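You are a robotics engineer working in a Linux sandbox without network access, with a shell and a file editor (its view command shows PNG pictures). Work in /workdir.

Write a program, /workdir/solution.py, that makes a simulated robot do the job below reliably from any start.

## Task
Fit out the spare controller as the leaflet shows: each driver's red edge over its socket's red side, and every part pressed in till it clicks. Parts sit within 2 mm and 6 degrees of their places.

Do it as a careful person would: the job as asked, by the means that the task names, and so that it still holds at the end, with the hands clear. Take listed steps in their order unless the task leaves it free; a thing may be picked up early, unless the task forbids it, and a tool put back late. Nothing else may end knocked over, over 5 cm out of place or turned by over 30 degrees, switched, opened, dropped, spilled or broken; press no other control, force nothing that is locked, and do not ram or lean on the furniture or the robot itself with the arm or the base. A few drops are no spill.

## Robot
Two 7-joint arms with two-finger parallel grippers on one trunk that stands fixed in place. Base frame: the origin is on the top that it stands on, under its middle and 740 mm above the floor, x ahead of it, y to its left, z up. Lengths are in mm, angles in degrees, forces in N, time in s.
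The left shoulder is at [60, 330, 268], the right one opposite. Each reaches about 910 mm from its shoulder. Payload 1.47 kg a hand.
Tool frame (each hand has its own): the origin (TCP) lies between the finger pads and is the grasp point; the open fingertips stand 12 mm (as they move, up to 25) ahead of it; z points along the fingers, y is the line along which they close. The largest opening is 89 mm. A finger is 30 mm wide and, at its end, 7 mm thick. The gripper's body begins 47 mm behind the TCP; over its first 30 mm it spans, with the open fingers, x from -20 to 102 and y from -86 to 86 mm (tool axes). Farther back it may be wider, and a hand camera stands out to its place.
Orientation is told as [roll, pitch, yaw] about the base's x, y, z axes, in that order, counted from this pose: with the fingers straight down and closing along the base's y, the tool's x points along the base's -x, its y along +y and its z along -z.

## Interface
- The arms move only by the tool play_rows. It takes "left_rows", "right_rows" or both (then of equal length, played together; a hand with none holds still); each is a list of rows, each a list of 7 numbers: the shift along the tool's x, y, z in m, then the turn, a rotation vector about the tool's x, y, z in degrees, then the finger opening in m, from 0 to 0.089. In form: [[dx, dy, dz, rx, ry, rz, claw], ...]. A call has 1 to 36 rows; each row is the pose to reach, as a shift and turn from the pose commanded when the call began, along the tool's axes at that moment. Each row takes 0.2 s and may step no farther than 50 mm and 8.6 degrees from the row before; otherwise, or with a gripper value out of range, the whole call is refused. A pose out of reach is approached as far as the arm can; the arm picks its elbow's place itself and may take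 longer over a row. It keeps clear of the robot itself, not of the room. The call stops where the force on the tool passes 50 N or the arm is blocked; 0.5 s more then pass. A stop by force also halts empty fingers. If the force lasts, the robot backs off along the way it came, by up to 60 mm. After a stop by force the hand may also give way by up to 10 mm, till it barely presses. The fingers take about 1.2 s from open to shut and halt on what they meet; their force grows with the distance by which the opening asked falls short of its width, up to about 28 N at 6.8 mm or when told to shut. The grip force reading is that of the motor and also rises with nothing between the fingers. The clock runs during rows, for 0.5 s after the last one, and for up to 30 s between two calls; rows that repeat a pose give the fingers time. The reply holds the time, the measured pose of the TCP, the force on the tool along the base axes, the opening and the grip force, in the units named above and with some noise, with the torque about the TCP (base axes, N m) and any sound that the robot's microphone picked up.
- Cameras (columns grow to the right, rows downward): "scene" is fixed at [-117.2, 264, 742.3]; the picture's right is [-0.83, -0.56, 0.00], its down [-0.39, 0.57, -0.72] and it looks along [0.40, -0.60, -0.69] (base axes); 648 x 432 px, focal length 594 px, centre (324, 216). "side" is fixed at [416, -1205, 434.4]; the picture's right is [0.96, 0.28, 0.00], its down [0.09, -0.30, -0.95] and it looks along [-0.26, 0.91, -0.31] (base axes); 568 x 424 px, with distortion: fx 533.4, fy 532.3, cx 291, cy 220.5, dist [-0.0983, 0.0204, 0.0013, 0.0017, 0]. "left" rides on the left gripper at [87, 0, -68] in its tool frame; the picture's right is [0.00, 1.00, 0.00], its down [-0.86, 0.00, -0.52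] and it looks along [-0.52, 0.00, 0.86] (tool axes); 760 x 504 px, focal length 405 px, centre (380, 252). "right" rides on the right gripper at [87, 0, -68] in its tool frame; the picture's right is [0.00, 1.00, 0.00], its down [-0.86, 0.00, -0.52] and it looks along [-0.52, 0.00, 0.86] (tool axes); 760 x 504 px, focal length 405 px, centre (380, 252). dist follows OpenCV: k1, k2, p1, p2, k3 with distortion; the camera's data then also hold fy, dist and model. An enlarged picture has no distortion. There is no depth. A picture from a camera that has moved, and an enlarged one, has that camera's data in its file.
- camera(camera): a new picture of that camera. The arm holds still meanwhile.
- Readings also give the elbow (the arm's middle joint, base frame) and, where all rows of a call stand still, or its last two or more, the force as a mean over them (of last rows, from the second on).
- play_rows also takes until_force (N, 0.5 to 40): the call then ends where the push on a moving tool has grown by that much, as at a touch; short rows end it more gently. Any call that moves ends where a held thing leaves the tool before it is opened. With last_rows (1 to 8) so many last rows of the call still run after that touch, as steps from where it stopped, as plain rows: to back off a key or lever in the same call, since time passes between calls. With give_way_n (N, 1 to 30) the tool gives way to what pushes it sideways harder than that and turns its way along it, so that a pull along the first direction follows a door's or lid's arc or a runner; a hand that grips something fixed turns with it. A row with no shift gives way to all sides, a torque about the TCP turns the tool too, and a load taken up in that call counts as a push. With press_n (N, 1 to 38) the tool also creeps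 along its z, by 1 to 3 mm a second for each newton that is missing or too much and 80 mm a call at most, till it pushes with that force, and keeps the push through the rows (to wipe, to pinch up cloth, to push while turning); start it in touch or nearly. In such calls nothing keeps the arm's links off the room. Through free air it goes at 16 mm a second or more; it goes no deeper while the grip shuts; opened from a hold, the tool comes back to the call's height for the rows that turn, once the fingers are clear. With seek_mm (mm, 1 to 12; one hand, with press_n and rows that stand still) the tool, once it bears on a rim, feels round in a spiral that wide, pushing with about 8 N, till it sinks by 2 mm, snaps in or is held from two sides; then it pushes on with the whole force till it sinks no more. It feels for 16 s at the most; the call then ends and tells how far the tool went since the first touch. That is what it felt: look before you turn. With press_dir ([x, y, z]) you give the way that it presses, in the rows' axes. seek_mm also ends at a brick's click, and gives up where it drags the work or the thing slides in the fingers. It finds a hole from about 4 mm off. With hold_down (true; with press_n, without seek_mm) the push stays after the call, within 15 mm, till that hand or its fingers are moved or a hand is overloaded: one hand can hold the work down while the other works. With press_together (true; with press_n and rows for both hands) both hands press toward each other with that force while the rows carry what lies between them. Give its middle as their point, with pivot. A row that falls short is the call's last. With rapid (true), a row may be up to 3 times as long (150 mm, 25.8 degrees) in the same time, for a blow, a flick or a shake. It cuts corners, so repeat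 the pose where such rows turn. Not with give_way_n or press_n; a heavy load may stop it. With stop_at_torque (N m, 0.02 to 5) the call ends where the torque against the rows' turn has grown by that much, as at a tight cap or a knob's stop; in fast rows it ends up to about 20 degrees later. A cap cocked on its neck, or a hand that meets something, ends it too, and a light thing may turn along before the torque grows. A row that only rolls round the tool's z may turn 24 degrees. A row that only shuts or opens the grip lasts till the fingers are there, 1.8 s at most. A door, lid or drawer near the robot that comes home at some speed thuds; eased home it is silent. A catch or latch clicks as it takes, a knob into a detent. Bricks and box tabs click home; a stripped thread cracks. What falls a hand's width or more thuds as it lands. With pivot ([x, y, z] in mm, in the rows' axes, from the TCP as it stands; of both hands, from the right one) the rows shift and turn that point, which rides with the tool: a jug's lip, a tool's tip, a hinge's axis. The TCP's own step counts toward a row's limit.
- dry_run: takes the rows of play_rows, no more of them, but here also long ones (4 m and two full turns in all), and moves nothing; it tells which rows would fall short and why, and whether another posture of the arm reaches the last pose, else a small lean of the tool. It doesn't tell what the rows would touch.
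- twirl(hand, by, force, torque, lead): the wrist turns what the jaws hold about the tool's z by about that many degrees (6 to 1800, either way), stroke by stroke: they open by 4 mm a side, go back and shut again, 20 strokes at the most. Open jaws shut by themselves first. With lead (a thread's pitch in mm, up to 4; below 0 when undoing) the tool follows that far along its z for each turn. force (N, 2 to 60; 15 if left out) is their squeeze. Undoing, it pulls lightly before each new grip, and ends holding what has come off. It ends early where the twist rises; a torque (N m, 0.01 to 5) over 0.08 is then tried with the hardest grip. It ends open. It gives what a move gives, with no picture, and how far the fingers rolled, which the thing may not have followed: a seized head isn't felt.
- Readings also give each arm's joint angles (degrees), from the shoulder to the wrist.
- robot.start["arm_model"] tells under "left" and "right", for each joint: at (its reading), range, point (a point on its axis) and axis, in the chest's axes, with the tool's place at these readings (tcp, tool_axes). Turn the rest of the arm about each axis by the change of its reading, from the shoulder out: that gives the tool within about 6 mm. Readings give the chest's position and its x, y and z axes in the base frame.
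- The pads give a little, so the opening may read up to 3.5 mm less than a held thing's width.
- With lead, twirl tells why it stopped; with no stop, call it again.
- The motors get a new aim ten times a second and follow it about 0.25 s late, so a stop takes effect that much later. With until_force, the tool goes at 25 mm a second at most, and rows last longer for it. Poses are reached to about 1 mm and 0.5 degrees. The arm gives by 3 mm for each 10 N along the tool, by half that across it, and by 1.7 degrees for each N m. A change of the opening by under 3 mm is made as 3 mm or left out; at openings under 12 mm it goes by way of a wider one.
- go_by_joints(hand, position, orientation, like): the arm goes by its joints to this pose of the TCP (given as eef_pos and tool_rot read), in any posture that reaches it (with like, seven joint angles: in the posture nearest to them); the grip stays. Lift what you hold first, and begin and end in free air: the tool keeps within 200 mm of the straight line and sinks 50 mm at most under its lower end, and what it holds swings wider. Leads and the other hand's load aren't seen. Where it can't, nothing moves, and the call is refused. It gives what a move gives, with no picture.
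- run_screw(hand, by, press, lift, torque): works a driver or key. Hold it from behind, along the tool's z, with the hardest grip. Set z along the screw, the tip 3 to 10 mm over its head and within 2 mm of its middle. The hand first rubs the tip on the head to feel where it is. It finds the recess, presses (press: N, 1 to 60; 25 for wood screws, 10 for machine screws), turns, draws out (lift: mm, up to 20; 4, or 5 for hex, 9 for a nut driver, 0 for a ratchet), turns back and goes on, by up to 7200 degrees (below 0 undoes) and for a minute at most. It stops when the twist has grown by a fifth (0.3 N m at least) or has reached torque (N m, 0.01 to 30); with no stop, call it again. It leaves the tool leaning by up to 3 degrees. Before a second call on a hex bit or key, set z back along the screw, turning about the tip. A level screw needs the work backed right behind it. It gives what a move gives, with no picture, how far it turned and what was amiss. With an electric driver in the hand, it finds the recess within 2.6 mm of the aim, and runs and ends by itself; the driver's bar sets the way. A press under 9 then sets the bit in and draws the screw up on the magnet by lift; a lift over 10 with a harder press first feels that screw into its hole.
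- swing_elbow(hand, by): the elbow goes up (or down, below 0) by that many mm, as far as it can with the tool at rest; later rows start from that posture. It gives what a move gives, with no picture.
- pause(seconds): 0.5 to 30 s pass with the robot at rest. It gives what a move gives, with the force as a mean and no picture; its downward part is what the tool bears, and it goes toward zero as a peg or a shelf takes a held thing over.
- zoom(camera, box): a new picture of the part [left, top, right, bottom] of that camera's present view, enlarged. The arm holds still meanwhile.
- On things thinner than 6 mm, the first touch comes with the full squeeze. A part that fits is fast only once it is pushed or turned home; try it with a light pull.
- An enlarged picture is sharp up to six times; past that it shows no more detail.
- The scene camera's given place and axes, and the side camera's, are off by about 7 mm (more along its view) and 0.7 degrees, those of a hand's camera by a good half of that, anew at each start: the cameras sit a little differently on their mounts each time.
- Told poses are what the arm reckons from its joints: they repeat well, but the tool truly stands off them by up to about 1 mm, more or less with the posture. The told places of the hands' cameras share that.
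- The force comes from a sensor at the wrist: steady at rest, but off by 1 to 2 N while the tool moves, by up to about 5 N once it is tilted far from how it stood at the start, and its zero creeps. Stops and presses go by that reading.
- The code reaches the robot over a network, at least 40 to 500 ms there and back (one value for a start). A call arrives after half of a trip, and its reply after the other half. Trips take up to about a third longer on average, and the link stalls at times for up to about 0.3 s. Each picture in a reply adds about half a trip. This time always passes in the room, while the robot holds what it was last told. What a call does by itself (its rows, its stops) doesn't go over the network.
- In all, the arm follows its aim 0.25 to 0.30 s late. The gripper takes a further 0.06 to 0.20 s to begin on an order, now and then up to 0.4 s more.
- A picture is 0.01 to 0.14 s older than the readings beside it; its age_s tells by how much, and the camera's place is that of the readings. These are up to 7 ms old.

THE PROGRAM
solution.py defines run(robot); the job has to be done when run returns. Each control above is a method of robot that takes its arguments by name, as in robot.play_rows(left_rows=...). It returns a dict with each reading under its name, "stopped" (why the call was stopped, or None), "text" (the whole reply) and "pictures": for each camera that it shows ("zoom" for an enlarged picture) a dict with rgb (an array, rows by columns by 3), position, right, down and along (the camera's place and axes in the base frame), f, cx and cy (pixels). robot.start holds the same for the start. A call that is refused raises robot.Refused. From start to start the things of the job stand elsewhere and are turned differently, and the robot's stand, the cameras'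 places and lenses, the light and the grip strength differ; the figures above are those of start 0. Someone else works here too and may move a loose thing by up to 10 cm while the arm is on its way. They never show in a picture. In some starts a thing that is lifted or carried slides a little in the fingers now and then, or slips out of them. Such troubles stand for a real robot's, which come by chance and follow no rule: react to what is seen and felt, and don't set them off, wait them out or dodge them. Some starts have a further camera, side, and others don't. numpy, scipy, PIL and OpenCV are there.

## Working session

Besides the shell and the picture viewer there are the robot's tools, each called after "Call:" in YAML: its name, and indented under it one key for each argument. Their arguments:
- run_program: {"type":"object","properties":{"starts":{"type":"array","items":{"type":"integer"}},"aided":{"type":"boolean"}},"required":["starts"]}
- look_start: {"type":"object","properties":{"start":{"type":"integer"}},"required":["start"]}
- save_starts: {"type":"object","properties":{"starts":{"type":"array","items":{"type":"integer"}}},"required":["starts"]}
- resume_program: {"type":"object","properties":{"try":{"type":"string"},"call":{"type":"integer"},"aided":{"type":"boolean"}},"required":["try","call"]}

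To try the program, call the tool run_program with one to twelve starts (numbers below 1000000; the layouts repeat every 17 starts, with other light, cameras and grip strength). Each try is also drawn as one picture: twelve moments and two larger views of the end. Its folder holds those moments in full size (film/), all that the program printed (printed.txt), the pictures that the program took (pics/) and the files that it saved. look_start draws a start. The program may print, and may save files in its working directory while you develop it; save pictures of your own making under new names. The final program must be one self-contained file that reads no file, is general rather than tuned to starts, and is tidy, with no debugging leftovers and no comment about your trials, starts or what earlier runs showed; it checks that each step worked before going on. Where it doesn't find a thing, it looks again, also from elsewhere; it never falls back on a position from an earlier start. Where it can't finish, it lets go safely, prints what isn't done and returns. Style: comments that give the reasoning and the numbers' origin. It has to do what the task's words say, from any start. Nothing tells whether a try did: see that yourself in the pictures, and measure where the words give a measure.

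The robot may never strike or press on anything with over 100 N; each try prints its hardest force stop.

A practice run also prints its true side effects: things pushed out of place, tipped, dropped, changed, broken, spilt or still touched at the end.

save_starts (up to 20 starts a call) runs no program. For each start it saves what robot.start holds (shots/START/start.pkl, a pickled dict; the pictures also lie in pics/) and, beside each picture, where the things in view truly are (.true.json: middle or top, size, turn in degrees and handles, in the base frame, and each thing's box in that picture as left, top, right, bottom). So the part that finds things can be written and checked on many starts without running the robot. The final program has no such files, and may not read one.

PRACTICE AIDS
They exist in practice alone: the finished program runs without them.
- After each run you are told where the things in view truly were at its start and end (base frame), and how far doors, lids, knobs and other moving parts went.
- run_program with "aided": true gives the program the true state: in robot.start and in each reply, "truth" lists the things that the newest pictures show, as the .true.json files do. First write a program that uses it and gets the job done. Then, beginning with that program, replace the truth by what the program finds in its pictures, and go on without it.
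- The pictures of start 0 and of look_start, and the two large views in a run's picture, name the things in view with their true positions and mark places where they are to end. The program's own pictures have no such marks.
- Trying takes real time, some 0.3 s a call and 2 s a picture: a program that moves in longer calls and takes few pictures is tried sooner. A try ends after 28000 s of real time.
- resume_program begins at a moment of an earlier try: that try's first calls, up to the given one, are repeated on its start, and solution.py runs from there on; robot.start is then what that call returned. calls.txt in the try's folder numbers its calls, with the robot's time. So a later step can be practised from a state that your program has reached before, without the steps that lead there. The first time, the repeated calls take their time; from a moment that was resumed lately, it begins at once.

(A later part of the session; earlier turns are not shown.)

```bash
cd /workdir && wc -l src/* && cat src/10_geometry.py src/20_shapes.py
```

```text
   67 src/10_geometry.py
   80 src/20_shapes.py
   54 src/25_models.py
  216 src/30_fitting.py
  196 src/40_hand.py
   61 src/50_parts.py
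   83 src/60_search.py
  279 src/70_job.py
 1036 total
import itertools

import cv2
import numpy as np
from scipy.optimize import least_squares
from scipy.spatial.transform import Rotation

# ---------------------------------------------------------------- geometry
# Poses are 4 x 4 matrices in the base frame; lengths are mm, angles degrees.

TOOL_DOWN = np.diag([-1.0, 1.0, -1.0])  # the tool's axes at roll = pitch = yaw = 0


def pose(position=(0, 0, 0), rotation=np.eye(3)):
    matrix = np.eye(4)
    matrix[:3, :3], matrix[:3, 3] = rotation, position
    return matrix


def turn(x=0.0, y=0.0, z=0.0):
    """Rotation matrix of a rotation vector."""
    return Rotation.from_rotvec([x, y, z], degrees=True).as_matrix()


def turn_of(rotation):
    return Rotation.from_matrix(rotation[:3, :3]).as_rotvec(degrees=True)


def nudge(six):
    """Pose of a shift and a rotation vector."""
    return pose(six[:3], turn(*six[3:6]))


def inverse(matrix):
    return pose(-matrix[:3, :3].T @ matrix[:3, 3], matrix[:3, :3].T)


def apply(matrix, points):
    return np.asarray(points, float) @ matrix[:3, :3].T + matrix[:3, 3]


def shifted(matrix, by):
    return pose(matrix[:3, 3] + by, matrix[:3, :3])


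def tool_pose(position, rpy):
    return pose(position, Rotation.from_euler("xyz", rpy, degrees=True).as_matrix() @ TOOL_DOWN)


def tool_rpy(matrix):
    return Rotation.from_matrix(matrix[:3, :3] @ TOOL_DOWN).as_euler("xyz", degrees=True)


def yaw_of(matrix):
    """Heading of a pose's y axis, counted from the base's y."""
    return np.degrees(np.arctan2(-matrix[0, 1], matrix[1, 1]))


def wrap(angle, period=360.0):
    return (angle + period / 2) % period - period / 2


def gap(a, b):
    """Distance and angle between two poses."""
    return np.linalg.norm(a[:3, 3] - b[:3, 3]), np.linalg.norm(turn_of(a[:3, :3].T @ b[:3, :3]))


# ---------------------------------------------------------------- shapes
# Every thing is a set of boxes, measured from close pictures of it.

PAINT = {  # rough RGB of an upward face; only the direction of a difference is used
    "red": (205, 45, 40), "blue": (35, 95, 200), "gold": (205, 140, 35), "yellow": (220, 180, 30),
    "orange": (230, 120, 40), "white": (225, 220, 205), "cream": (200, 192, 160),
    "black": (55, 53, 52), "hole": (14, 12, 12), "green": (45, 100, 60), "grey": (135, 133, 138),
    "brass": (215, 140, 60), "steel": (170, 170, 170), "pink": (220, 150, 155),
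    "stand": (200, 192, 188), "finger": (36, 34, 32),
}
SIDE_SHADE = 0.6  # light comes from above, so upright faces are darker


def box(paint, x, y, z, at=(0, 0), radius=0.0):
    """A box of width x and y about `at`, spanning the heights z, its edges rounded by `radius`."""
    return (at[0] - x / 2, at[1] - y / 2, z[0]), (at[0] + x / 2, at[1] + y / 2, z[1]), paint, radius


def opening(x, y, z, at):
    """A hole in a top face, as a dark film on it."""
    return box("hole", x, y, (z, z + 0.01), at)


class Shape:
    """Boxes in a thing's own frame, with sample points along their edges."""

    def __init__(self, boxes, spacing=1.0):
        self.low = np.array([b[0] for b in boxes], float)
        self.high = np.array([b[1] for b in boxes], float)
        self.paints = np.array([b[2] for b in boxes])
        self.colours = np.array([PAINT[b[2]] for b in boxes], float)
        self.radii = np.array([b[3] for b in boxes], float)
        rows = []
        for index, size in enumerate(self.high - self.low):
            for axis in np.flatnonzero(size > 0.3):
                straight = size[axis] - 2 * self.radii[index]
                count = int(np.clip(round(straight / spacing), 1, 24))
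                others = [a for a in range(3) if a != axis]
                for corner in itertools.product(*[(0, 1) if size[a] > 0.3 else (1,) for a in others]):
                    for step in range(count):
                        share = np.zeros(3)
                        share[others] = corner
                        share[axis] = (self.radii[index] + (step + 0.5) * straight / count) / size[axis]
                        rows.append((index, axis, straight / count / 2, *share))
        rows = np.array(rows)
        self.owner, self.half, self.share = rows[:, 0].astype(int), rows[:, 2], rows[:, 3:]
        self.tangents = np.eye(3)[rows[:, 1].astype(int)]
        self.points = self.low[self.owner] + self.share * (self.high - self.low)[self.owner]
        self.corners = np.array(list(itertools.product(*zip(self.low.min(0), self.high.max(0)))))
        self.middle = self.corners.mean(0)

    def seen_from(self, eye, index):
        """Where these samples appear: a rounded edge shows inside its sharp one, by how much depends on the view."""
        tangents, points = self.tangents[index], self.points[index]
        outward, to_eye = (2 * self.share[index] - 1) * (1 - tangents), eye - points
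        grazing = np.cross(tangents, to_eye)
        grazing *= np.sign((grazing * outward).sum(1, keepdims=True)) / np.linalg.norm(grazing, axis=1, keepdims=True)
        outline = (outward * to_eye > 0).sum(1, keepdims=True) == 1
        return points + self.radii[self.owner[index], None] * (np.where(outline, grazing, outward / 2 ** 0.5) - outward)

    def cast(self, place, origin, rays):
        """Where rays first meet the shape: distance (inf for a miss), box and the face's normal."""
        start = apply(inverse(place), origin)
        local = rays @ place[:3, :3]
        local = np.where(np.abs(local) < 1e-9, 1e-9, local)
        enter = np.full((len(rays), len(self.low)), -np.inf)
        leave = -enter
        axis = np.zeros(enter.shape, int)
        for a in range(3):
            one = (self.low[:, a] - start[a]) / local[:, a:a + 1]
            two = (self.high[:, a] - start[a]) / local[:, a:a + 1]
            near = np.minimum(one, two)
            axis[near > enter] = a
            enter, leave = np.maximum(enter, near), np.minimum(leave, np.maximum(one, two))
        enter[(enter > leave) | (enter < 0)] = np.inf
        first = enter.argmin(1)
        each = np.arange(len(rays))
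        return enter[each, first], first, place[:3, :3].T[axis[each, first]]
```

```bash
cd /workdir && cat src/25_models.py src/30_fitting.py
```

```text
SOCKET_PITCH = 29.0
PIN_ROWS, PIN_PITCH = 6.35, 2.4
BOARD_LEVEL = 20.0  # the sockets' tops above the table


def board_boxes():
    """Origin: the top of the middle driver socket; y runs toward socket X, the red sides' way."""
    pcb = -8.45
    boxes = [box("green", 114, 150, (pcb - 0.01, pcb), (-28, 0))]
    for y in np.arange(-2, 3) * SOCKET_PITCH:
        boxes.append(box("black", 24.9, 6.1, (pcb, 0), (0, y)))
        for side, paint in ((1, "red"), (-1, "black")):
            boxes.append(box(paint, 24.9, 6.65, (pcb, 0), (0, y + side * PIN_ROWS)))
            boxes += [opening(1.53, 1.82, 0, (x, y + side * PIN_ROWS)) for x in (np.arange(8) - 3.5) * PIN_PITCH]
    for y in (62, 24, -14):
        boxes.append(box("black", 9.1, 23, (pcb, 0.5), (-56, y)))
        boxes += [opening(2.1, 6.3, 0.5, (-56, y + side * 4.65)) for side in (-1, 1)]
    boxes.append(box("cream", 19.1, 24.1, (pcb, 0.5), (-56, -54)))
    for side in (-1, 1):
        boxes.append(opening(7.5, 2.1, 0.5, (-56, -54 + side * 6)))
        boxes.append(box("grey", 29, 13.1, (-14, 0.5), (0, side * 86)))
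        boxes.append(opening(21.6, 5.6, 0.5, (0, side * 86)))
    return boxes


# A loose part's origin is the middle of the face it sits on when home; its axes are then the board's.

def driver_boxes(paint):
    boxes = [box("white", 20.4, 13, (2.5, 4.05), (0, -1.35)), box("red", 20.4, 2.7, (2.5, 4.05), (0, 6.5)),
             box(paint, 14.9, 9.9, (4.05, 6.0))]
    boxes += [box(paint, 1.04, 9.9, (6.0, 16.85), (x, 0)) for x in np.linspace(-6.93, 6.93, 6)]
    for side, header in ((1, "red"), (-1, "black")):
        boxes.append(box(header, 20.1, 2.94, (0, 2.5), (0, side * PIN_ROWS)))
        boxes += [box("brass", 0.68, 0.68, (-6.05, 0), (x, side * PIN_ROWS)) for x in (np.arange(8) - 3.5) * PIN_PITCH]
    return boxes


def fuse_boxes(paint):
    boxes = [box(paint, 4.24, 18.66, (0, 10.65), radius=0.5), box(paint, 5.38, 19.24, (10.65, 12.45), radius=0.3)]
    return boxes + [box("steel", 0.8, 5.2, (-6.5, 0), (0, side * 4.65)) for side in (-1, 1)]


def relay_boxes():
    boxes = [box("black", 15.73, 21.76, (0.15, 24.9), radius=0.85)]
    return boxes + [box("brass", 6.3, 0.8, (-7.3, 0.15), (0, side * 6)) for side in (-1, 1)]


def bridge_boxes():
    boxes = [box("orange", 42, 184, (22, 24.8)), box("black", 40, 40, (24.8, 36.75))]
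    for side in (-1, 1):
        boxes += [box("orange", 27.8, 6.8, (0, 22), (0, side * 86)), box("orange", 19.8, 4.8, (-7, 0), (0, side * 86))]
    return boxes


# ---------------------------------------------------------------- pictures and model fitting

class View:
    """A picture of the hand's camera, which stands at `place` (x right, y down, z along the view)."""

    def __init__(self, picture, place):
        self.rgb = np.ascontiguousarray(picture["rgb"][..., :3])
        self.f = float(picture["f"])
        # Pixel centres lie at whole numbers here, at halves in the camera's data.
        self.centre = np.array([picture["cx"], picture["cy"]], float) - 0.5
        if np.any(picture.get("dist", 0)):
            told, ideal = (np.array([[self.f, 0, self.centre[0]], [0, fy, self.centre[1]], [0, 0, 1]])
                           for fy in (picture.get("fy", self.f), self.f))
            self.rgb = cv2.undistort(self.rgb, told, np.array(picture["dist"], float), None, ideal)
        self.size = np.array(self.rgb.shape[1::-1])
        self.smooth = cv2.GaussianBlur(self.rgb.astype(np.float32), (0, 0), 0.8)
        self.place = place

    @property
    def eye(self):
        return self.place[:3, 3]

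    def project(self, points):
        local = (np.asarray(points, float) - self.eye) @ self.place[:3, :3]
        return local[..., :2] / np.maximum(local[..., 2:], 1.0) * self.f + self.centre

    def scale(self, points):
        """Pixels to the mm at these points."""
        return self.f / np.maximum((np.asarray(points, float) - self.eye) @ self.place[:3, 2], 1.0)

    def rays(self, pixels):
        flat = (np.asarray(pixels, float) - self.centre) / self.f
        rays = np.concatenate([flat, np.ones(flat.shape[:-1] + (1,))], -1) @ self.place[:3, :3].T
        return rays / np.linalg.norm(rays, axis=-1, keepdims=True)

    def on_level(self, pixels, z):
        rays = self.rays(pixels)
        return self.eye + rays * (z - self.eye[2]) / np.minimum(rays[..., 2:], -1e-3)

    def inside(self, pixels, margin=0):
        return np.all((pixels >= margin) & (pixels <= self.size - 1 - margin), axis=-1)

    def colours(self, pixels):
        flat = pixels.reshape(len(pixels), -1, 2).astype(np.float32)
        found = cv2.remap(self.smooth, flat, None, cv2.INTER_LINEAR, borderMode=cv2.BORDER_REPLICATE)
        return found.reshape(pixels.shape[:-1] + (3,))


class Edges:
    """The edge samples of a shape that a view should show, with the colour step expected at each.

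    `around` lists (shape, pose) of things that may hide it or lie behind it."""

    def __init__(self, view, shape, place, around=()):
        points = apply(place, shape.points)
        pixels = view.project(points)
        along = view.project(points + shape.tangents @ place[:3, :3].T * 0.1) - pixels
        length = np.linalg.norm(along, axis=1)
        scale = view.scale(points)
        index = np.flatnonzero(view.inside(pixels, 4) & (length > 0.03 * scale))
        normals = along[index, ::-1] * [-1, 1] / length[index, None]
        distance = np.linalg.norm(points[index] - view.eye, axis=1)
        sides = [self._beside(view, pixels[index] + normals * s * 0.04 * scale[index, None], shape, place, around)
                 for s in (-1, 1)]
        (far_a, colour_a), (far_b, colour_b) = sides
        step = np.where((np.isfinite(far_a) & np.isfinite(far_b))[:, None], colour_b - colour_a, np.nan)
        strength = np.linalg.norm(step, axis=1)
        keep = (np.abs(np.minimum(far_a, far_b) - distance) < 0.35) & ~(strength < 15)
        self.index, self.normals = index[keep], normals[keep]
        self.points = shape.seen_from(apply(inverse(place), view.eye), self.index)
        self.pixels, self.scale = view.project(apply(place, self.points)), scale[self.index]
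        self.reach = shape.half[self.index] * length[self.index] * 10
        # A step between two faces of one paint has no sure sign, nor has one to an unknown ground.
        hue_a, hue_b = (c / np.linalg.norm(c, axis=1, keepdims=True) for c in (colour_a, colour_b))
        ratio = np.abs(np.log(colour_a.sum(1) / colour_b.sum(1)))
        sure = np.isfinite(strength) & ((np.linalg.norm(hue_a - hue_b, axis=1) > 0.2) | (ratio > 0.7))
        self.sure = sure[keep]
        self.step = np.where(sure[:, None], step / np.maximum(strength, 1)[:, None], 0)[keep]

    @staticmethod
    def _beside(view, pixels, shape, place, around):
        rays = view.rays(pixels)
        far, colour = np.full(len(rays), np.inf), np.ones((len(rays), 3))
        for other, at in [(shape, place), *around]:
            distance, first, normal = other.cast(at, view.eye, rays)
            shade = SIDE_SHADE + (1 - SIDE_SHADE) * np.abs(normal[:, 2:])
            nearer = distance < far
            far[nearer], colour[nearer] = distance[nearer], (other.colours[first] * shade)[nearer]
        return far, colour

    def response(self, change, level):
        """How much like the expected edge a colour change is, from 0 to 1.

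        It counts relative to the brightness, so that edges between dark faces count too."""
        extra = (slice(None),) + (None,) * (change.ndim - 2)
        signed = np.maximum((change * self.step[extra]).sum(-1), 0)
        size = np.where(self.sure[extra], signed, np.linalg.norm(change, axis=-1)) / (level + 40)
        return size / (size + 0.15)

    def match(self, view, within):
        """The nearest good edge along each normal within so many mm: offsets in pixels, and weights."""
        span = np.maximum(within * self.scale, 1.5)
        half = int(np.ceil(span.max())) + 2
        offsets = np.arange(-half - 1, half + 2.0)
        along = self.normals[:, ::-1] * [1, -1] * self.reach[:, None]
        line = self.pixels[:, None] + offsets[:, None] * self.normals[:, None]
        profile = np.mean([view.colours(line + along[:, None] * s) for s in (-0.7, -0.35, 0, 0.35, 0.7)], axis=0)
        change = profile[:, 2:] - profile[:, :-2]
        response = self.response(change, profile[:, 1:-1].mean(-1))
        slope = np.linalg.norm(change, axis=-1)
        offsets = offsets[2:-2]
        peak = (slope[:, 1:-1] >= slope[:, 2:]) & (slope[:, 1:-1] > slope[:, :-2])
        worth = response[:, 1:-1] * peak * np.exp(-(offsets / span[:, None]) ** 2) * (np.abs(offsets) <= span[:, None])
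        best = worth.argmax(1)
        each = np.arange(len(best))
        before, top, after = (slope[each, best + k] for k in range(3))
        fraction = 0.5 * (before - after) / np.minimum(before - 2 * top + after, -1e-6)
        weight = np.where(worth[each, best] > 0.1, response[each, best + 1], 0)
        return offsets[best] + np.clip(fraction, -0.5, 0.5), weight


def misfit(view, edges, points, offsets):
    """Distances in mm from the projected samples to the edges found."""
    moved = ((view.project(points) - edges.pixels) * edges.normals).sum(1)
    return (moved - offsets) / edges.scale


def support(views, shape, place, around=()):
    """Share of the expected edges that the views show where they should be."""
    total = count = 0
    for view in views:
        edges = Edges(view, shape, place, around)
        if len(edges.index):
            offsets, weight = edges.match(view, 0.4)
            slack = np.maximum(0.25 * edges.scale, 1.0)
            total += (np.minimum(weight / 0.5, 1) * np.exp(-(offsets / slack) ** 2)).sum()
            count += len(weight)
    return total / max(count, 20)


def refine(views, shape, place, spread, axes=np.eye(3), around=(), steps=(1.0, 0.6, 0.4, 0.3), expected=None):
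    """Fit a pose to the edges in the views.

    `spread` is how far it may lie from `expected` (the first guess if left out), as three shifts
    and three turns along `axes`; `steps` are the shrinking search widths in mm."""
    expected = place if expected is None else expected
    frame = pose(apply(expected, shape.middle), axes)
    local = inverse(frame) @ expected
    spread = np.asarray(spread, float)
    offset = inverse(frame) @ place @ inverse(local)
    six = np.r_[offset[:3, 3], turn_of(offset)]
    for within in steps:
        place = frame @ nudge(six) @ local
        found = []
        for view in views:
            edges = Edges(view, shape, place, around)
            if len(edges.index):
                found.append((view, edges, *edges.match(view, within)))
        if not found:
            break
        weight = np.concatenate([item[3] for item in found])

        def errors(six):
            at = frame @ nudge(six) @ local
            return np.concatenate([misfit(view, edges, apply(at, edges.points), offsets)
                                   for view, edges, offsets, _ in found])

        for _ in range(4):
            error = errors(six)
            slopes = np.array([(errors(six + d) - error) / 0.01 for d in np.eye(6) * 0.01]).T
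            # Samples along one edge err together, so each counts as good to 0.3 mm only.
            trust = weight / (1 + (error / (0.25 * within)) ** 2) / 0.3 ** 2
            six = six - np.linalg.solve(slopes.T @ (slopes * trust[:, None]) + np.diag(spread ** -2),
                                        slopes.T @ (trust * error) + six / spread ** 2)
    return frame @ nudge(six) @ local


def sweep(view, shape, guesses, radius, grain, directions, around=(), keep=5):
    """Slide each guessed pose by up to `radius` mm along two directions, in steps of `grain`; the best results."""
    scale = view.scale(apply(guesses[0], shape.middle))
    shrink = min(1.0, 1 / (grain * scale))
    small = cv2.resize(view.rgb, None, fx=shrink, fy=shrink, interpolation=cv2.INTER_AREA).astype(np.float32)
    small = cv2.GaussianBlur(small, (0, 0), 0.9)
    across, down = (cv2.Sobel(small, -1, *d, ksize=1) for d in ((1, 0), (0, 1)))
    half = int(np.ceil(radius * scale * shrink))
    stack = np.pad(np.dstack([across, down, small.mean(-1)]), ((half + 2,) * 2, (half + 2,) * 2, (0, 0)))
    windows = np.lib.stride_tricks.sliding_window_view(stack, (2 * half + 1,) * 2, axis=(0, 1))
    results = []
    for guess in guesses:
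        edges = Edges(view, shape, guess, around)
        if len(edges.index) < 15:
            continue
        columns, rows = np.clip(np.round((edges.pixels + 0.5) * shrink - 0.5), 0, np.array(small.shape[1::-1]) - 1).astype(int).T + 2
        patch = np.moveaxis(windows[rows, columns], 1, -1)
        normals = edges.normals.astype(np.float32)[:, None, None]
        change = patch[..., :3] * normals[..., :1] + patch[..., 3:6] * normals[..., 1:]
        score = edges.response(change, patch[..., 6]).mean(0).astype(np.float32)
        middle = apply(guess, shape.middle)
        slopes = (view.project(middle + directions) - view.project(middle)).T
        for row, column in np.argwhere((score == cv2.dilate(score, np.ones((5, 5)))) & (score > 0.9 * score.max())):
            amounts = np.linalg.lstsq(slopes, (np.array([column, row]) - half) / shrink, rcond=None)[0]
            results.append((score[row, column], shifted(guess, amounts @ directions)))
    results.sort(key=lambda result: -result[0])
    return [place for _, place in results[:keep]]


def locate(view, shape, guesses, radius, spread, axes=np.eye(3), around=()):
    """The best fit within `radius` mm of the guesses, along the first two of `axes`: pose and support."""
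    best = guesses[0], 0.0
    grain = max(0.3, radius / 14)
    for start in sweep(view, shape, guesses, radius, grain, axes.T[:2], around):
        place = refine([view], shape, start, spread, axes, around, steps=np.geomspace(2.5 * grain, 0.3, 6))
        best = max(best, (place, support([view], shape, place, around)), key=lambda result: result[1])
    return best
```

```bash
cd /workdir && cat src/40_hand.py src/50_parts.py src/60_search.py
```

```text
# ---------------------------------------------------------------- the hand

class Trouble(Exception):
    """A step did not work; the message says what was seen or felt."""


def upright(x, y, z, yaw=180.0):
    """A tool pose with the fingers down. At a yaw of 180 the camera is on the side away from the robot's column."""
    return tool_pose([x, y, z], [0, 0, yaw])


HUB = upright(260, -330, 330)  # free air in front of the right shoulder, higher than the leaflet
CLEAR_LEVEL = 56.0  # 10 mm above the tallest thing in the way, the fitted relay; carried low, a part can't fall far
# Joint angles at the hub. With the wrist flipped (first two) the hand comes 100 mm nearer to the robot's column.
POSTURES = ([95, -30, -80, 150, 125, -45, -110], [-95, -30, 80, 150, -125, -45, 110], [-70, -74, 29, 139, 30, 111, -50])


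def fingertips(opening):
    """How far the tips stand ahead of the TCP: 55 mm links swing them from 12 (open) to 25 mm."""
    return np.sqrt(55.0 ** 2 - (opening / 2 - 9.0) ** 2) - 30.0


def finger_shape(opening):
    """Pad, plate and rib of each finger, in the tool frame."""
    layers = (29.5, 0, 2.3, (-38.1, -1)), (30.5, 2.3, 7.2, (-39.1, -1.6)), (18, 7.2, 13.4, (-75, -12))
    return Shape([box("finger", width, outer - inner, fingertips(opening) + np.array(heights),
                      (0, side * (opening + inner + outer) / 2))
                  for side in (-1, 1) for width, inner, outer, heights in layers])


def between(a, b, share):
    return pose(a[:3, 3] + share * (b[:3, 3] - a[:3, 3]), a[:3, :3] @ turn(*share * turn_of(inverse(a) @ b)))


def raised(place, level):
    return shifted(place, [0, 0, max(level - place[2, 3], 0)])


class Hand:
    """The right hand and its camera.

    Each arrival scatters by about 0.25 mm and 0.25 degrees round the commanded pose. So moves start from
    the commanded pose (`aim`); chasing the measured one (`pose`) would add one scatter to the next."""

    def __init__(self, robot):
        self.robot = robot
        self.clicks = 0
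        self.release()
        self.read(robot.start)
        self.aim, self.opening = self.pose, min(self.width, 89.0)
        told = robot.start["pictures"]["right"]
        axes = Rotation.from_matrix(np.array([told["right"], told["down"], told["along"]]).T).as_matrix()
        self.lens = View(told, pose(told["position"], axes))
        self.lens_on_tool = inverse(self.pose) @ self.lens.place

    def read(self, reply):
        self.pose = tool_pose(reply["right_eef_pos"], reply["right_tool_rot"])
        self.width = reply["right_width"]
        self.force = np.array(reply["right_contact_force"])
        self.clicks += any(word in str(reply.get("heard")) for word in ("snap", "click"))
        return reply

    # Moving

    def rows(self, places):
        offsets = [inverse(self.aim) @ place for place in places]
        return [[*map(float, o[:3, 3] / 1000), *map(float, turn_of(o)), self.opening / 1000] for o in offsets]

    def play(self, places, **options):
        reply = self.read(self.robot.play_rows(right_rows=self.rows(places), **options))
        if "now the measured one" in str(reply["stopped"]):
            self.aim = self.pose
        elif reply["stopped"]:
            # The commanded pose stays on the rows' line, as far along as the tool got.
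            line = [between(a, b, s) for a, b in zip([self.aim, *places], places) for s in np.linspace(0, 1, 11)]
            self.aim = min(line, key=lambda place: sum(gap(place, self.pose)))
        else:
            self.aim = places[-1]
        return reply

    def move(self, *targets, stride=40.0, **options):
        """Along straight lines through the targets, `stride` mm a row. Tells whether it got there unstopped."""
        places = []
        for a, b in zip([self.aim, *targets], targets):
            distance, angle = gap(a, b)
            count = int(max(distance / stride, angle / 7.5)) + 1
            places += [between(a, b, step / count) for step in range(1, count + 1)]
        for first in range(0, len(places), 22):  # 22 rows turn by less than half a circle
            stopped = self.play(places[first:first + 22], **options)["stopped"]
            if stopped:
                break
        distance, angle = gap(self.aim, self.pose)
        self.aim = shifted(self.aim, (self.pose - self.aim)[:3, 3] * (1 if distance > 2.5 else 0.25))
        if angle > 0.6:
            self.aim = pose(self.aim[:3, 3], self.pose[:3, :3])
        self.check_hold()
        return not stopped

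    def check_hold(self):
        if self.holding and self.width < self.holding - 4:
            self.release()
            raise Trouble("it slipped out of the fingers")

    def release(self):
        """Note that the fingers are empty. `holding` is the width of what they hold, `hang` how far it reaches down."""
        self.holding, self.hang = 0.0, 30.0

    def push(self, way, step, limit, zero, rock=0.0):
        """Press on along `way` till the force is `limit` N above `zero`, or something clicks.

        The arm gives 3 mm for each 10 N, so steps set the force more finely than a stop that comes 0.25 s late.
        Under load it also strays sideways; each step yields to most of that side force (1.5 mm for 10 N).
        Rocking by so many mm works legs off the sloping mouth of a hole, where friction alone would hold them."""
        clicks = self.clicks
        for _ in range(int((0.3 * limit + 8) / step)):
            load = self.force - zero
            if -load @ way >= limit or self.clicks > clicks:
                break
            target = shifted(self.aim, way * step + 0.1 * (load - way * (load @ way)))
            ring = [shifted(target, rock * turn(z=angle)[:, 0]) for angle in range(0, 360, 60) if rock]
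            self.play([*ring, target, target])

    def jaws(self, opening):
        self.opening = float(opening)
        self.release()
        self.play([self.aim])

    def reaches(self, *places):
        return "every row is in reach" in self.robot.dry_run(right_rows=self.rows(places))["text"]

    def take_posture(self, posture):
        try:
            self.read(self.robot.go_by_joints(hand="right", position=HUB[:3, 3].tolist(),
                                              orientation=tool_rpy(HUB).tolist(), like=posture))
        except self.robot.Refused:
            return
        self.aim = self.pose
        self.check_hold()

    def travel(self, *choices):
        """Go up, across and down to the first pose of a choice, all of whose poses are in reach. Tells which.

        Where none is, the arm tries again from the hub, in one posture after another."""
        for posture in (None, *POSTURES):
            if posture:
                self.retire()
                self.take_posture(posture)
            for index, places in enumerate(choices):
                level = max(CLEAR_LEVEL + self.hang, min(self.aim[2, 3], places[0][2, 3]))
                route = raised(self.aim, level), raised(places[0], level), places[0]
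                if self.reaches(*route, *places[1:]):
                    if not self.move(*route, stride=20.0 if self.holding else 40.0):
                        raise Trouble("the arm was stopped on its way")
                    return index
        raise Trouble("it is out of reach")

    def retire(self):
        self.move(raised(self.aim, CLEAR_LEVEL + self.hang + 20), pose(HUB[:3, 3], self.aim[:3, :3]))

    # Looking

    def fingers(self):
        return finger_shape(self.width - (1.1 if self.holding else 0)), self.pose  # squeezed pads sink 0.55 mm each

    def look(self):
        picture = self.robot.camera(camera="right")["pictures"]["right"]
        return View(picture, self.pose @ self.lens_on_tool)

    def zoom(self, points, margin):
        """An enlarged picture that holds these points and so many mm around them."""
        self.lens.place = self.pose @ self.lens_on_tool
        pixels, room = self.lens.project(points), margin * self.lens.scale(points)[:, None]
        low, high = (pixels - room).min(0), (pixels + room).max(0)
        half = self.lens.size / 2 * np.clip(((high - low) / self.lens.size).max(), 1 / 6, 1)
        middle = np.clip((low + high) / 2, half, self.lens.size - half)
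        reply = self.robot.zoom(camera="right", box=[float(v) for v in (*(middle - half), *(middle + half))])
        return View(reply["pictures"]["zoom"], self.lens.place)

    def calibrate(self):
        """The camera sits about 4 mm and 0.4 degrees off its told place. The open fingers in its picture show how."""
        view = self.look()
        shape, place = self.fingers()
        guesses = [shifted(place, view.place[:3, 2] * depth) for depth in range(-14, 15)]
        seen, score = locate(view, shape, guesses, 10, [4, 4, 4, 0.2, 0.2, 0.2], view.place[:3, :3])
        if score > 0.4:
            self.lens_on_tool = inverse(seen) @ view.place
        return score > 0.4

    def level(self, flat):
        """Take out the camera's tilt, given the seen pose of something that lies level. Tells its true pose."""
        tilt = np.cross(flat[:3, 2], [0, 0, 1])
        about_tool = pose(self.pose[:3, 3], turn(*np.degrees(tilt))) @ pose(-self.pose[:3, 3])
        self.lens_on_tool = inverse(self.pose) @ about_tool @ self.pose @ self.lens_on_tool
        return about_tool @ flat


# ---------------------------------------------------------------- the parts and the leaflet

class Kind:
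    """A kind of part, and how to handle it. Heights count from its origin.

    width  what the fingers close on, along its y
    bite   the fingertips' height in the grip; `back` shifts the grip along x, to let the camera see past the part
    aside  a shift along y that puts its legs on the rim of their holes
    level  its origin's height where it is laid out
    depth  how far a picture may overrule a known height: plain blocks look up to 2 mm nearer or farther than they are"""

    def __init__(self, name, boxes, paint, width, bite, aside, level, depth, back=0.0, period=180):
        self.name, self.shape, self.paint = name, Shape(boxes), paint
        self.width, self.bite, self.back, self.aside = width, bite, back, aside
        self.level, self.depth, self.period = level, depth, period
        # Blades stand in the slots of a stand, out of sight.
        self.loose = Shape([b for b in boxes if b[0][2] >= 0]) if depth < 1 else self.shape
        self.legs, self.top = -self.shape.low[:, 2].min(), self.shape.high[:, 2].max()

    def grip(self, lean=0.0):
        """The tool's pose in the part's frame; a leaning finger's low corner has to clear the part's own rim."""
        tips = pose([self.back, 0, self.bite + 11 * abs(np.sin(np.radians(lean)))], turn(y=lean))
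        return tips @ upright(0, 0, fingertips(self.width))


def driver(paint):
    return Kind(paint + " driver", driver_boxes(paint), paint, 9.9, 6.0, 2.2, 10.0, 3.0, period=360)


def fuse(paint):
    return Kind(paint + " fuse", fuse_boxes(paint), paint, 19.2, 3.5, 3.3, 12.7, 0.3)


BOARD = Shape(board_boxes())
BLUE_DRIVER, GOLD_DRIVER = driver("blue"), driver("gold")
RELAY = Kind("relay", relay_boxes(), "black", 22.0, 11.0, 2.5, 12.7, 0.3, back=-6.0)
BRIDGE = Kind("fan bridge", bridge_boxes(), "orange", 40.0, 27.0, 3.5, 7.0, 3.0)

# The leaflet's steps in their order: what goes where, in the board's frame.
LEAFLET = (
    (BLUE_DRIVER, "socket X", (0, 2 * SOCKET_PITCH, 0.2)),
    (BLUE_DRIVER, "socket Y", (0, SOCKET_PITCH, 0.2)),
    (BLUE_DRIVER, "socket Z", (0, 0, 0.2)),
    (GOLD_DRIVER, "socket E1", (0, -SOCKET_PITCH, 0.2)),
    (GOLD_DRIVER, "socket E2", (0, -2 * SOCKET_PITCH, 0.2)),
    (fuse("red"), "the 10 A holder", (-56, 62, 0.5)),
    (fuse("blue"), "the 15 A holder", (-56, 24, 0.5)),
    (fuse("yellow"), "the 20 A holder", (-56, -14, 0.5)),
    (RELAY, "its socket", (-56, -54, 0.85)),
    (BRIDGE, "its posts", (0, 0, 1.0)),
)


class Part:
    def __init__(self, kind, where, seat):
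        self.kind, self.shape = kind, kind.shape
        self.name, self.seat = f"{kind.name} in {where}", pose(seat)
        self.place = None  # where it was last seen lying loose
        self.home = False


# ---------------------------------------------------------------- finding things

WORK_AREA = (20, -760), (540, -10)  # the table within the right arm's reach, as corners in x and y
# The first lookout shows nearly all of it; the others show its ends, and things from another side.
LOOKOUTS = [upright(*place) for place in ((385, -380, 265), (350, -540, 220), (350, -210, 220), (440, -380, 290))]
# Hue (degrees), saturation and greatest brightness of each paint, with the table balanced to a white of 1.
COLOURS = {"blue": ((200, 245), (0.45, 1), 9), "gold": ((31, 46), (0.6, 1), 9), "yellow": ((44, 62), (0.55, 1), 9),
           "orange": ((17, 31), (0.62, 1), 9), "red": ((-12, 12), (0.5, 1), 9), "green": ((115, 175), (0.25, 1), 0.75),
           "black": ((-180, 180), (0, 0.3), 0.42)}


def patches(view, paint, level, least):
    """Patches of a paint of at least so many mm2, largest first, each as the corners of its outline on a level."""
    rows, columns = np.indices(view.rgb.shape[:2])
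    points = view.on_level(np.dstack([columns, rows]), level)
    table = np.all((points[..., :2] > WORK_AREA[0]) & (points[..., :2] < WORK_AREA[1]), axis=-1)
    bright = table & (view.smooth.sum(-1) > 0.6 * np.median(view.smooth[table].sum(-1)))
    balanced = view.smooth / np.median(view.smooth[bright], axis=0)
    hue, saturation, value = cv2.split(cv2.cvtColor(balanced.astype(np.float32), cv2.COLOR_RGB2HSV))
    hues, (palest, fullest), brightest = COLOURS[paint]
    mask = table & (np.abs(wrap(hue - np.mean(hues))) <= np.ptp(hues) / 2)
    mask &= (saturation >= palest) & (saturation <= fullest) & (value < brightest)
    count, labels = cv2.connectedComponents(cv2.morphologyEx(mask.astype(np.uint8), cv2.MORPH_CLOSE, np.ones((4, 4))))
    areas = np.bincount(labels.ravel(), view.scale(points).ravel() ** -2.0, count)
    order = sorted(np.flatnonzero(areas[1:] > least) + 1, key=lambda label: -areas[label])
    return [cv2.convexHull(points[labels == label][:, :2].astype(np.float32))[:, 0] for label in order]


def rectangle(outline, size):
    """The rectangle round an outline that is most like `size` (x, y), even with a corner hidden: middle, yaw, misfit."""
    fits = []
    for yaw in range(-90, 90):
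        axes = turn(z=yaw)[:2, :2]
        low, high = (outline @ axes).min(0), (outline @ axes).max(0)
        fits.append((axes @ (low + high) / 2, yaw, np.abs(high - low - size).sum()))
    return min(fits, key=lambda fit: fit[2])


def covers(shape, place, points, margin):
    """Whether any of the points lies within so many mm of a thing's outline on the table."""
    local = apply(inverse(place), points)[..., :2]
    return np.any(np.all((local > shape.corners[0, :2] - margin) & (local < shape.corners[-1, :2] + margin), axis=-1))


def board_guesses(view):
    """The circuit board is the largest green patch, 114 by 150 mm; its middle is 28 mm behind the sockets."""
    for outline in patches(view, "green", BOARD_LEVEL - 8.5, 3000)[:1]:
        middle, yaw, _ = rectangle(outline, (114, 150))
        yield [pose([*middle, BOARD_LEVEL], turn(z=yaw + end + off)) @ pose([28, 0, 0])
               for end in (0, 180) for off in (-3, -1.5, 0, 1.5, 3)]


def part_guesses(view, kind):
    """For each patch that could be such a part, the poses in which it might stand there."""
    if kind is BRIDGE:
        # The fan may split its orange top in two.
        for pair in itertools.combinations_with_replacement(patches(view, "orange", kind.level + 24.8, 600), 2):
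            middle, yaw, misfit = rectangle(np.vstack(pair), (42, 184))
            if misfit < 35:
                yield [pose([*middle, kind.level], turn(z=yaw + off)) for off in (-3, -1.5, 0, 1.5, 3)]
        return
    rise = 0.6 * kind.top
    for outline in patches(view, kind.paint, kind.level + rise, 150 if kind is RELAY else 25):
        middle, sides, _ = cv2.minAreaRect(outline)
        if max(sides) < (70 if kind is RELAY else 45) and min(sides) > (10 if kind is RELAY else 2):
            yield [pose([*middle, kind.level], turn(z=yaw)) for yaw in np.arange(-90, kind.period - 90, 10)]


def find_held(view, shape, expected, fingers, radius):
    """Pose and support of a part between flat pads, where it can only slide along x and z and turn about y.

    A heat sink fits nearly as well one fin further on, so each half mm is tried, and the nearer of equals wins."""
    axes = fingers[1][:3, :3]

    def best(guesses, tilt):
        places = [refine([view], shape, guess, [1.5, 0.05, 1.5, 0.1, tilt, 0.1], axes, [fingers], (0.6, 0.4, 0.3))
                  for guess in guesses]
        return max(((place, support([view], shape, place, [fingers]) - 0.01 * gap(place, expected)[0])
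                    for place in places), key=lambda fit: fit[1])

    return best([shifted(expected, axes[:, 0] * x) for x in np.arange(-radius, radius + 0.1, 0.5)], 0.5)
```

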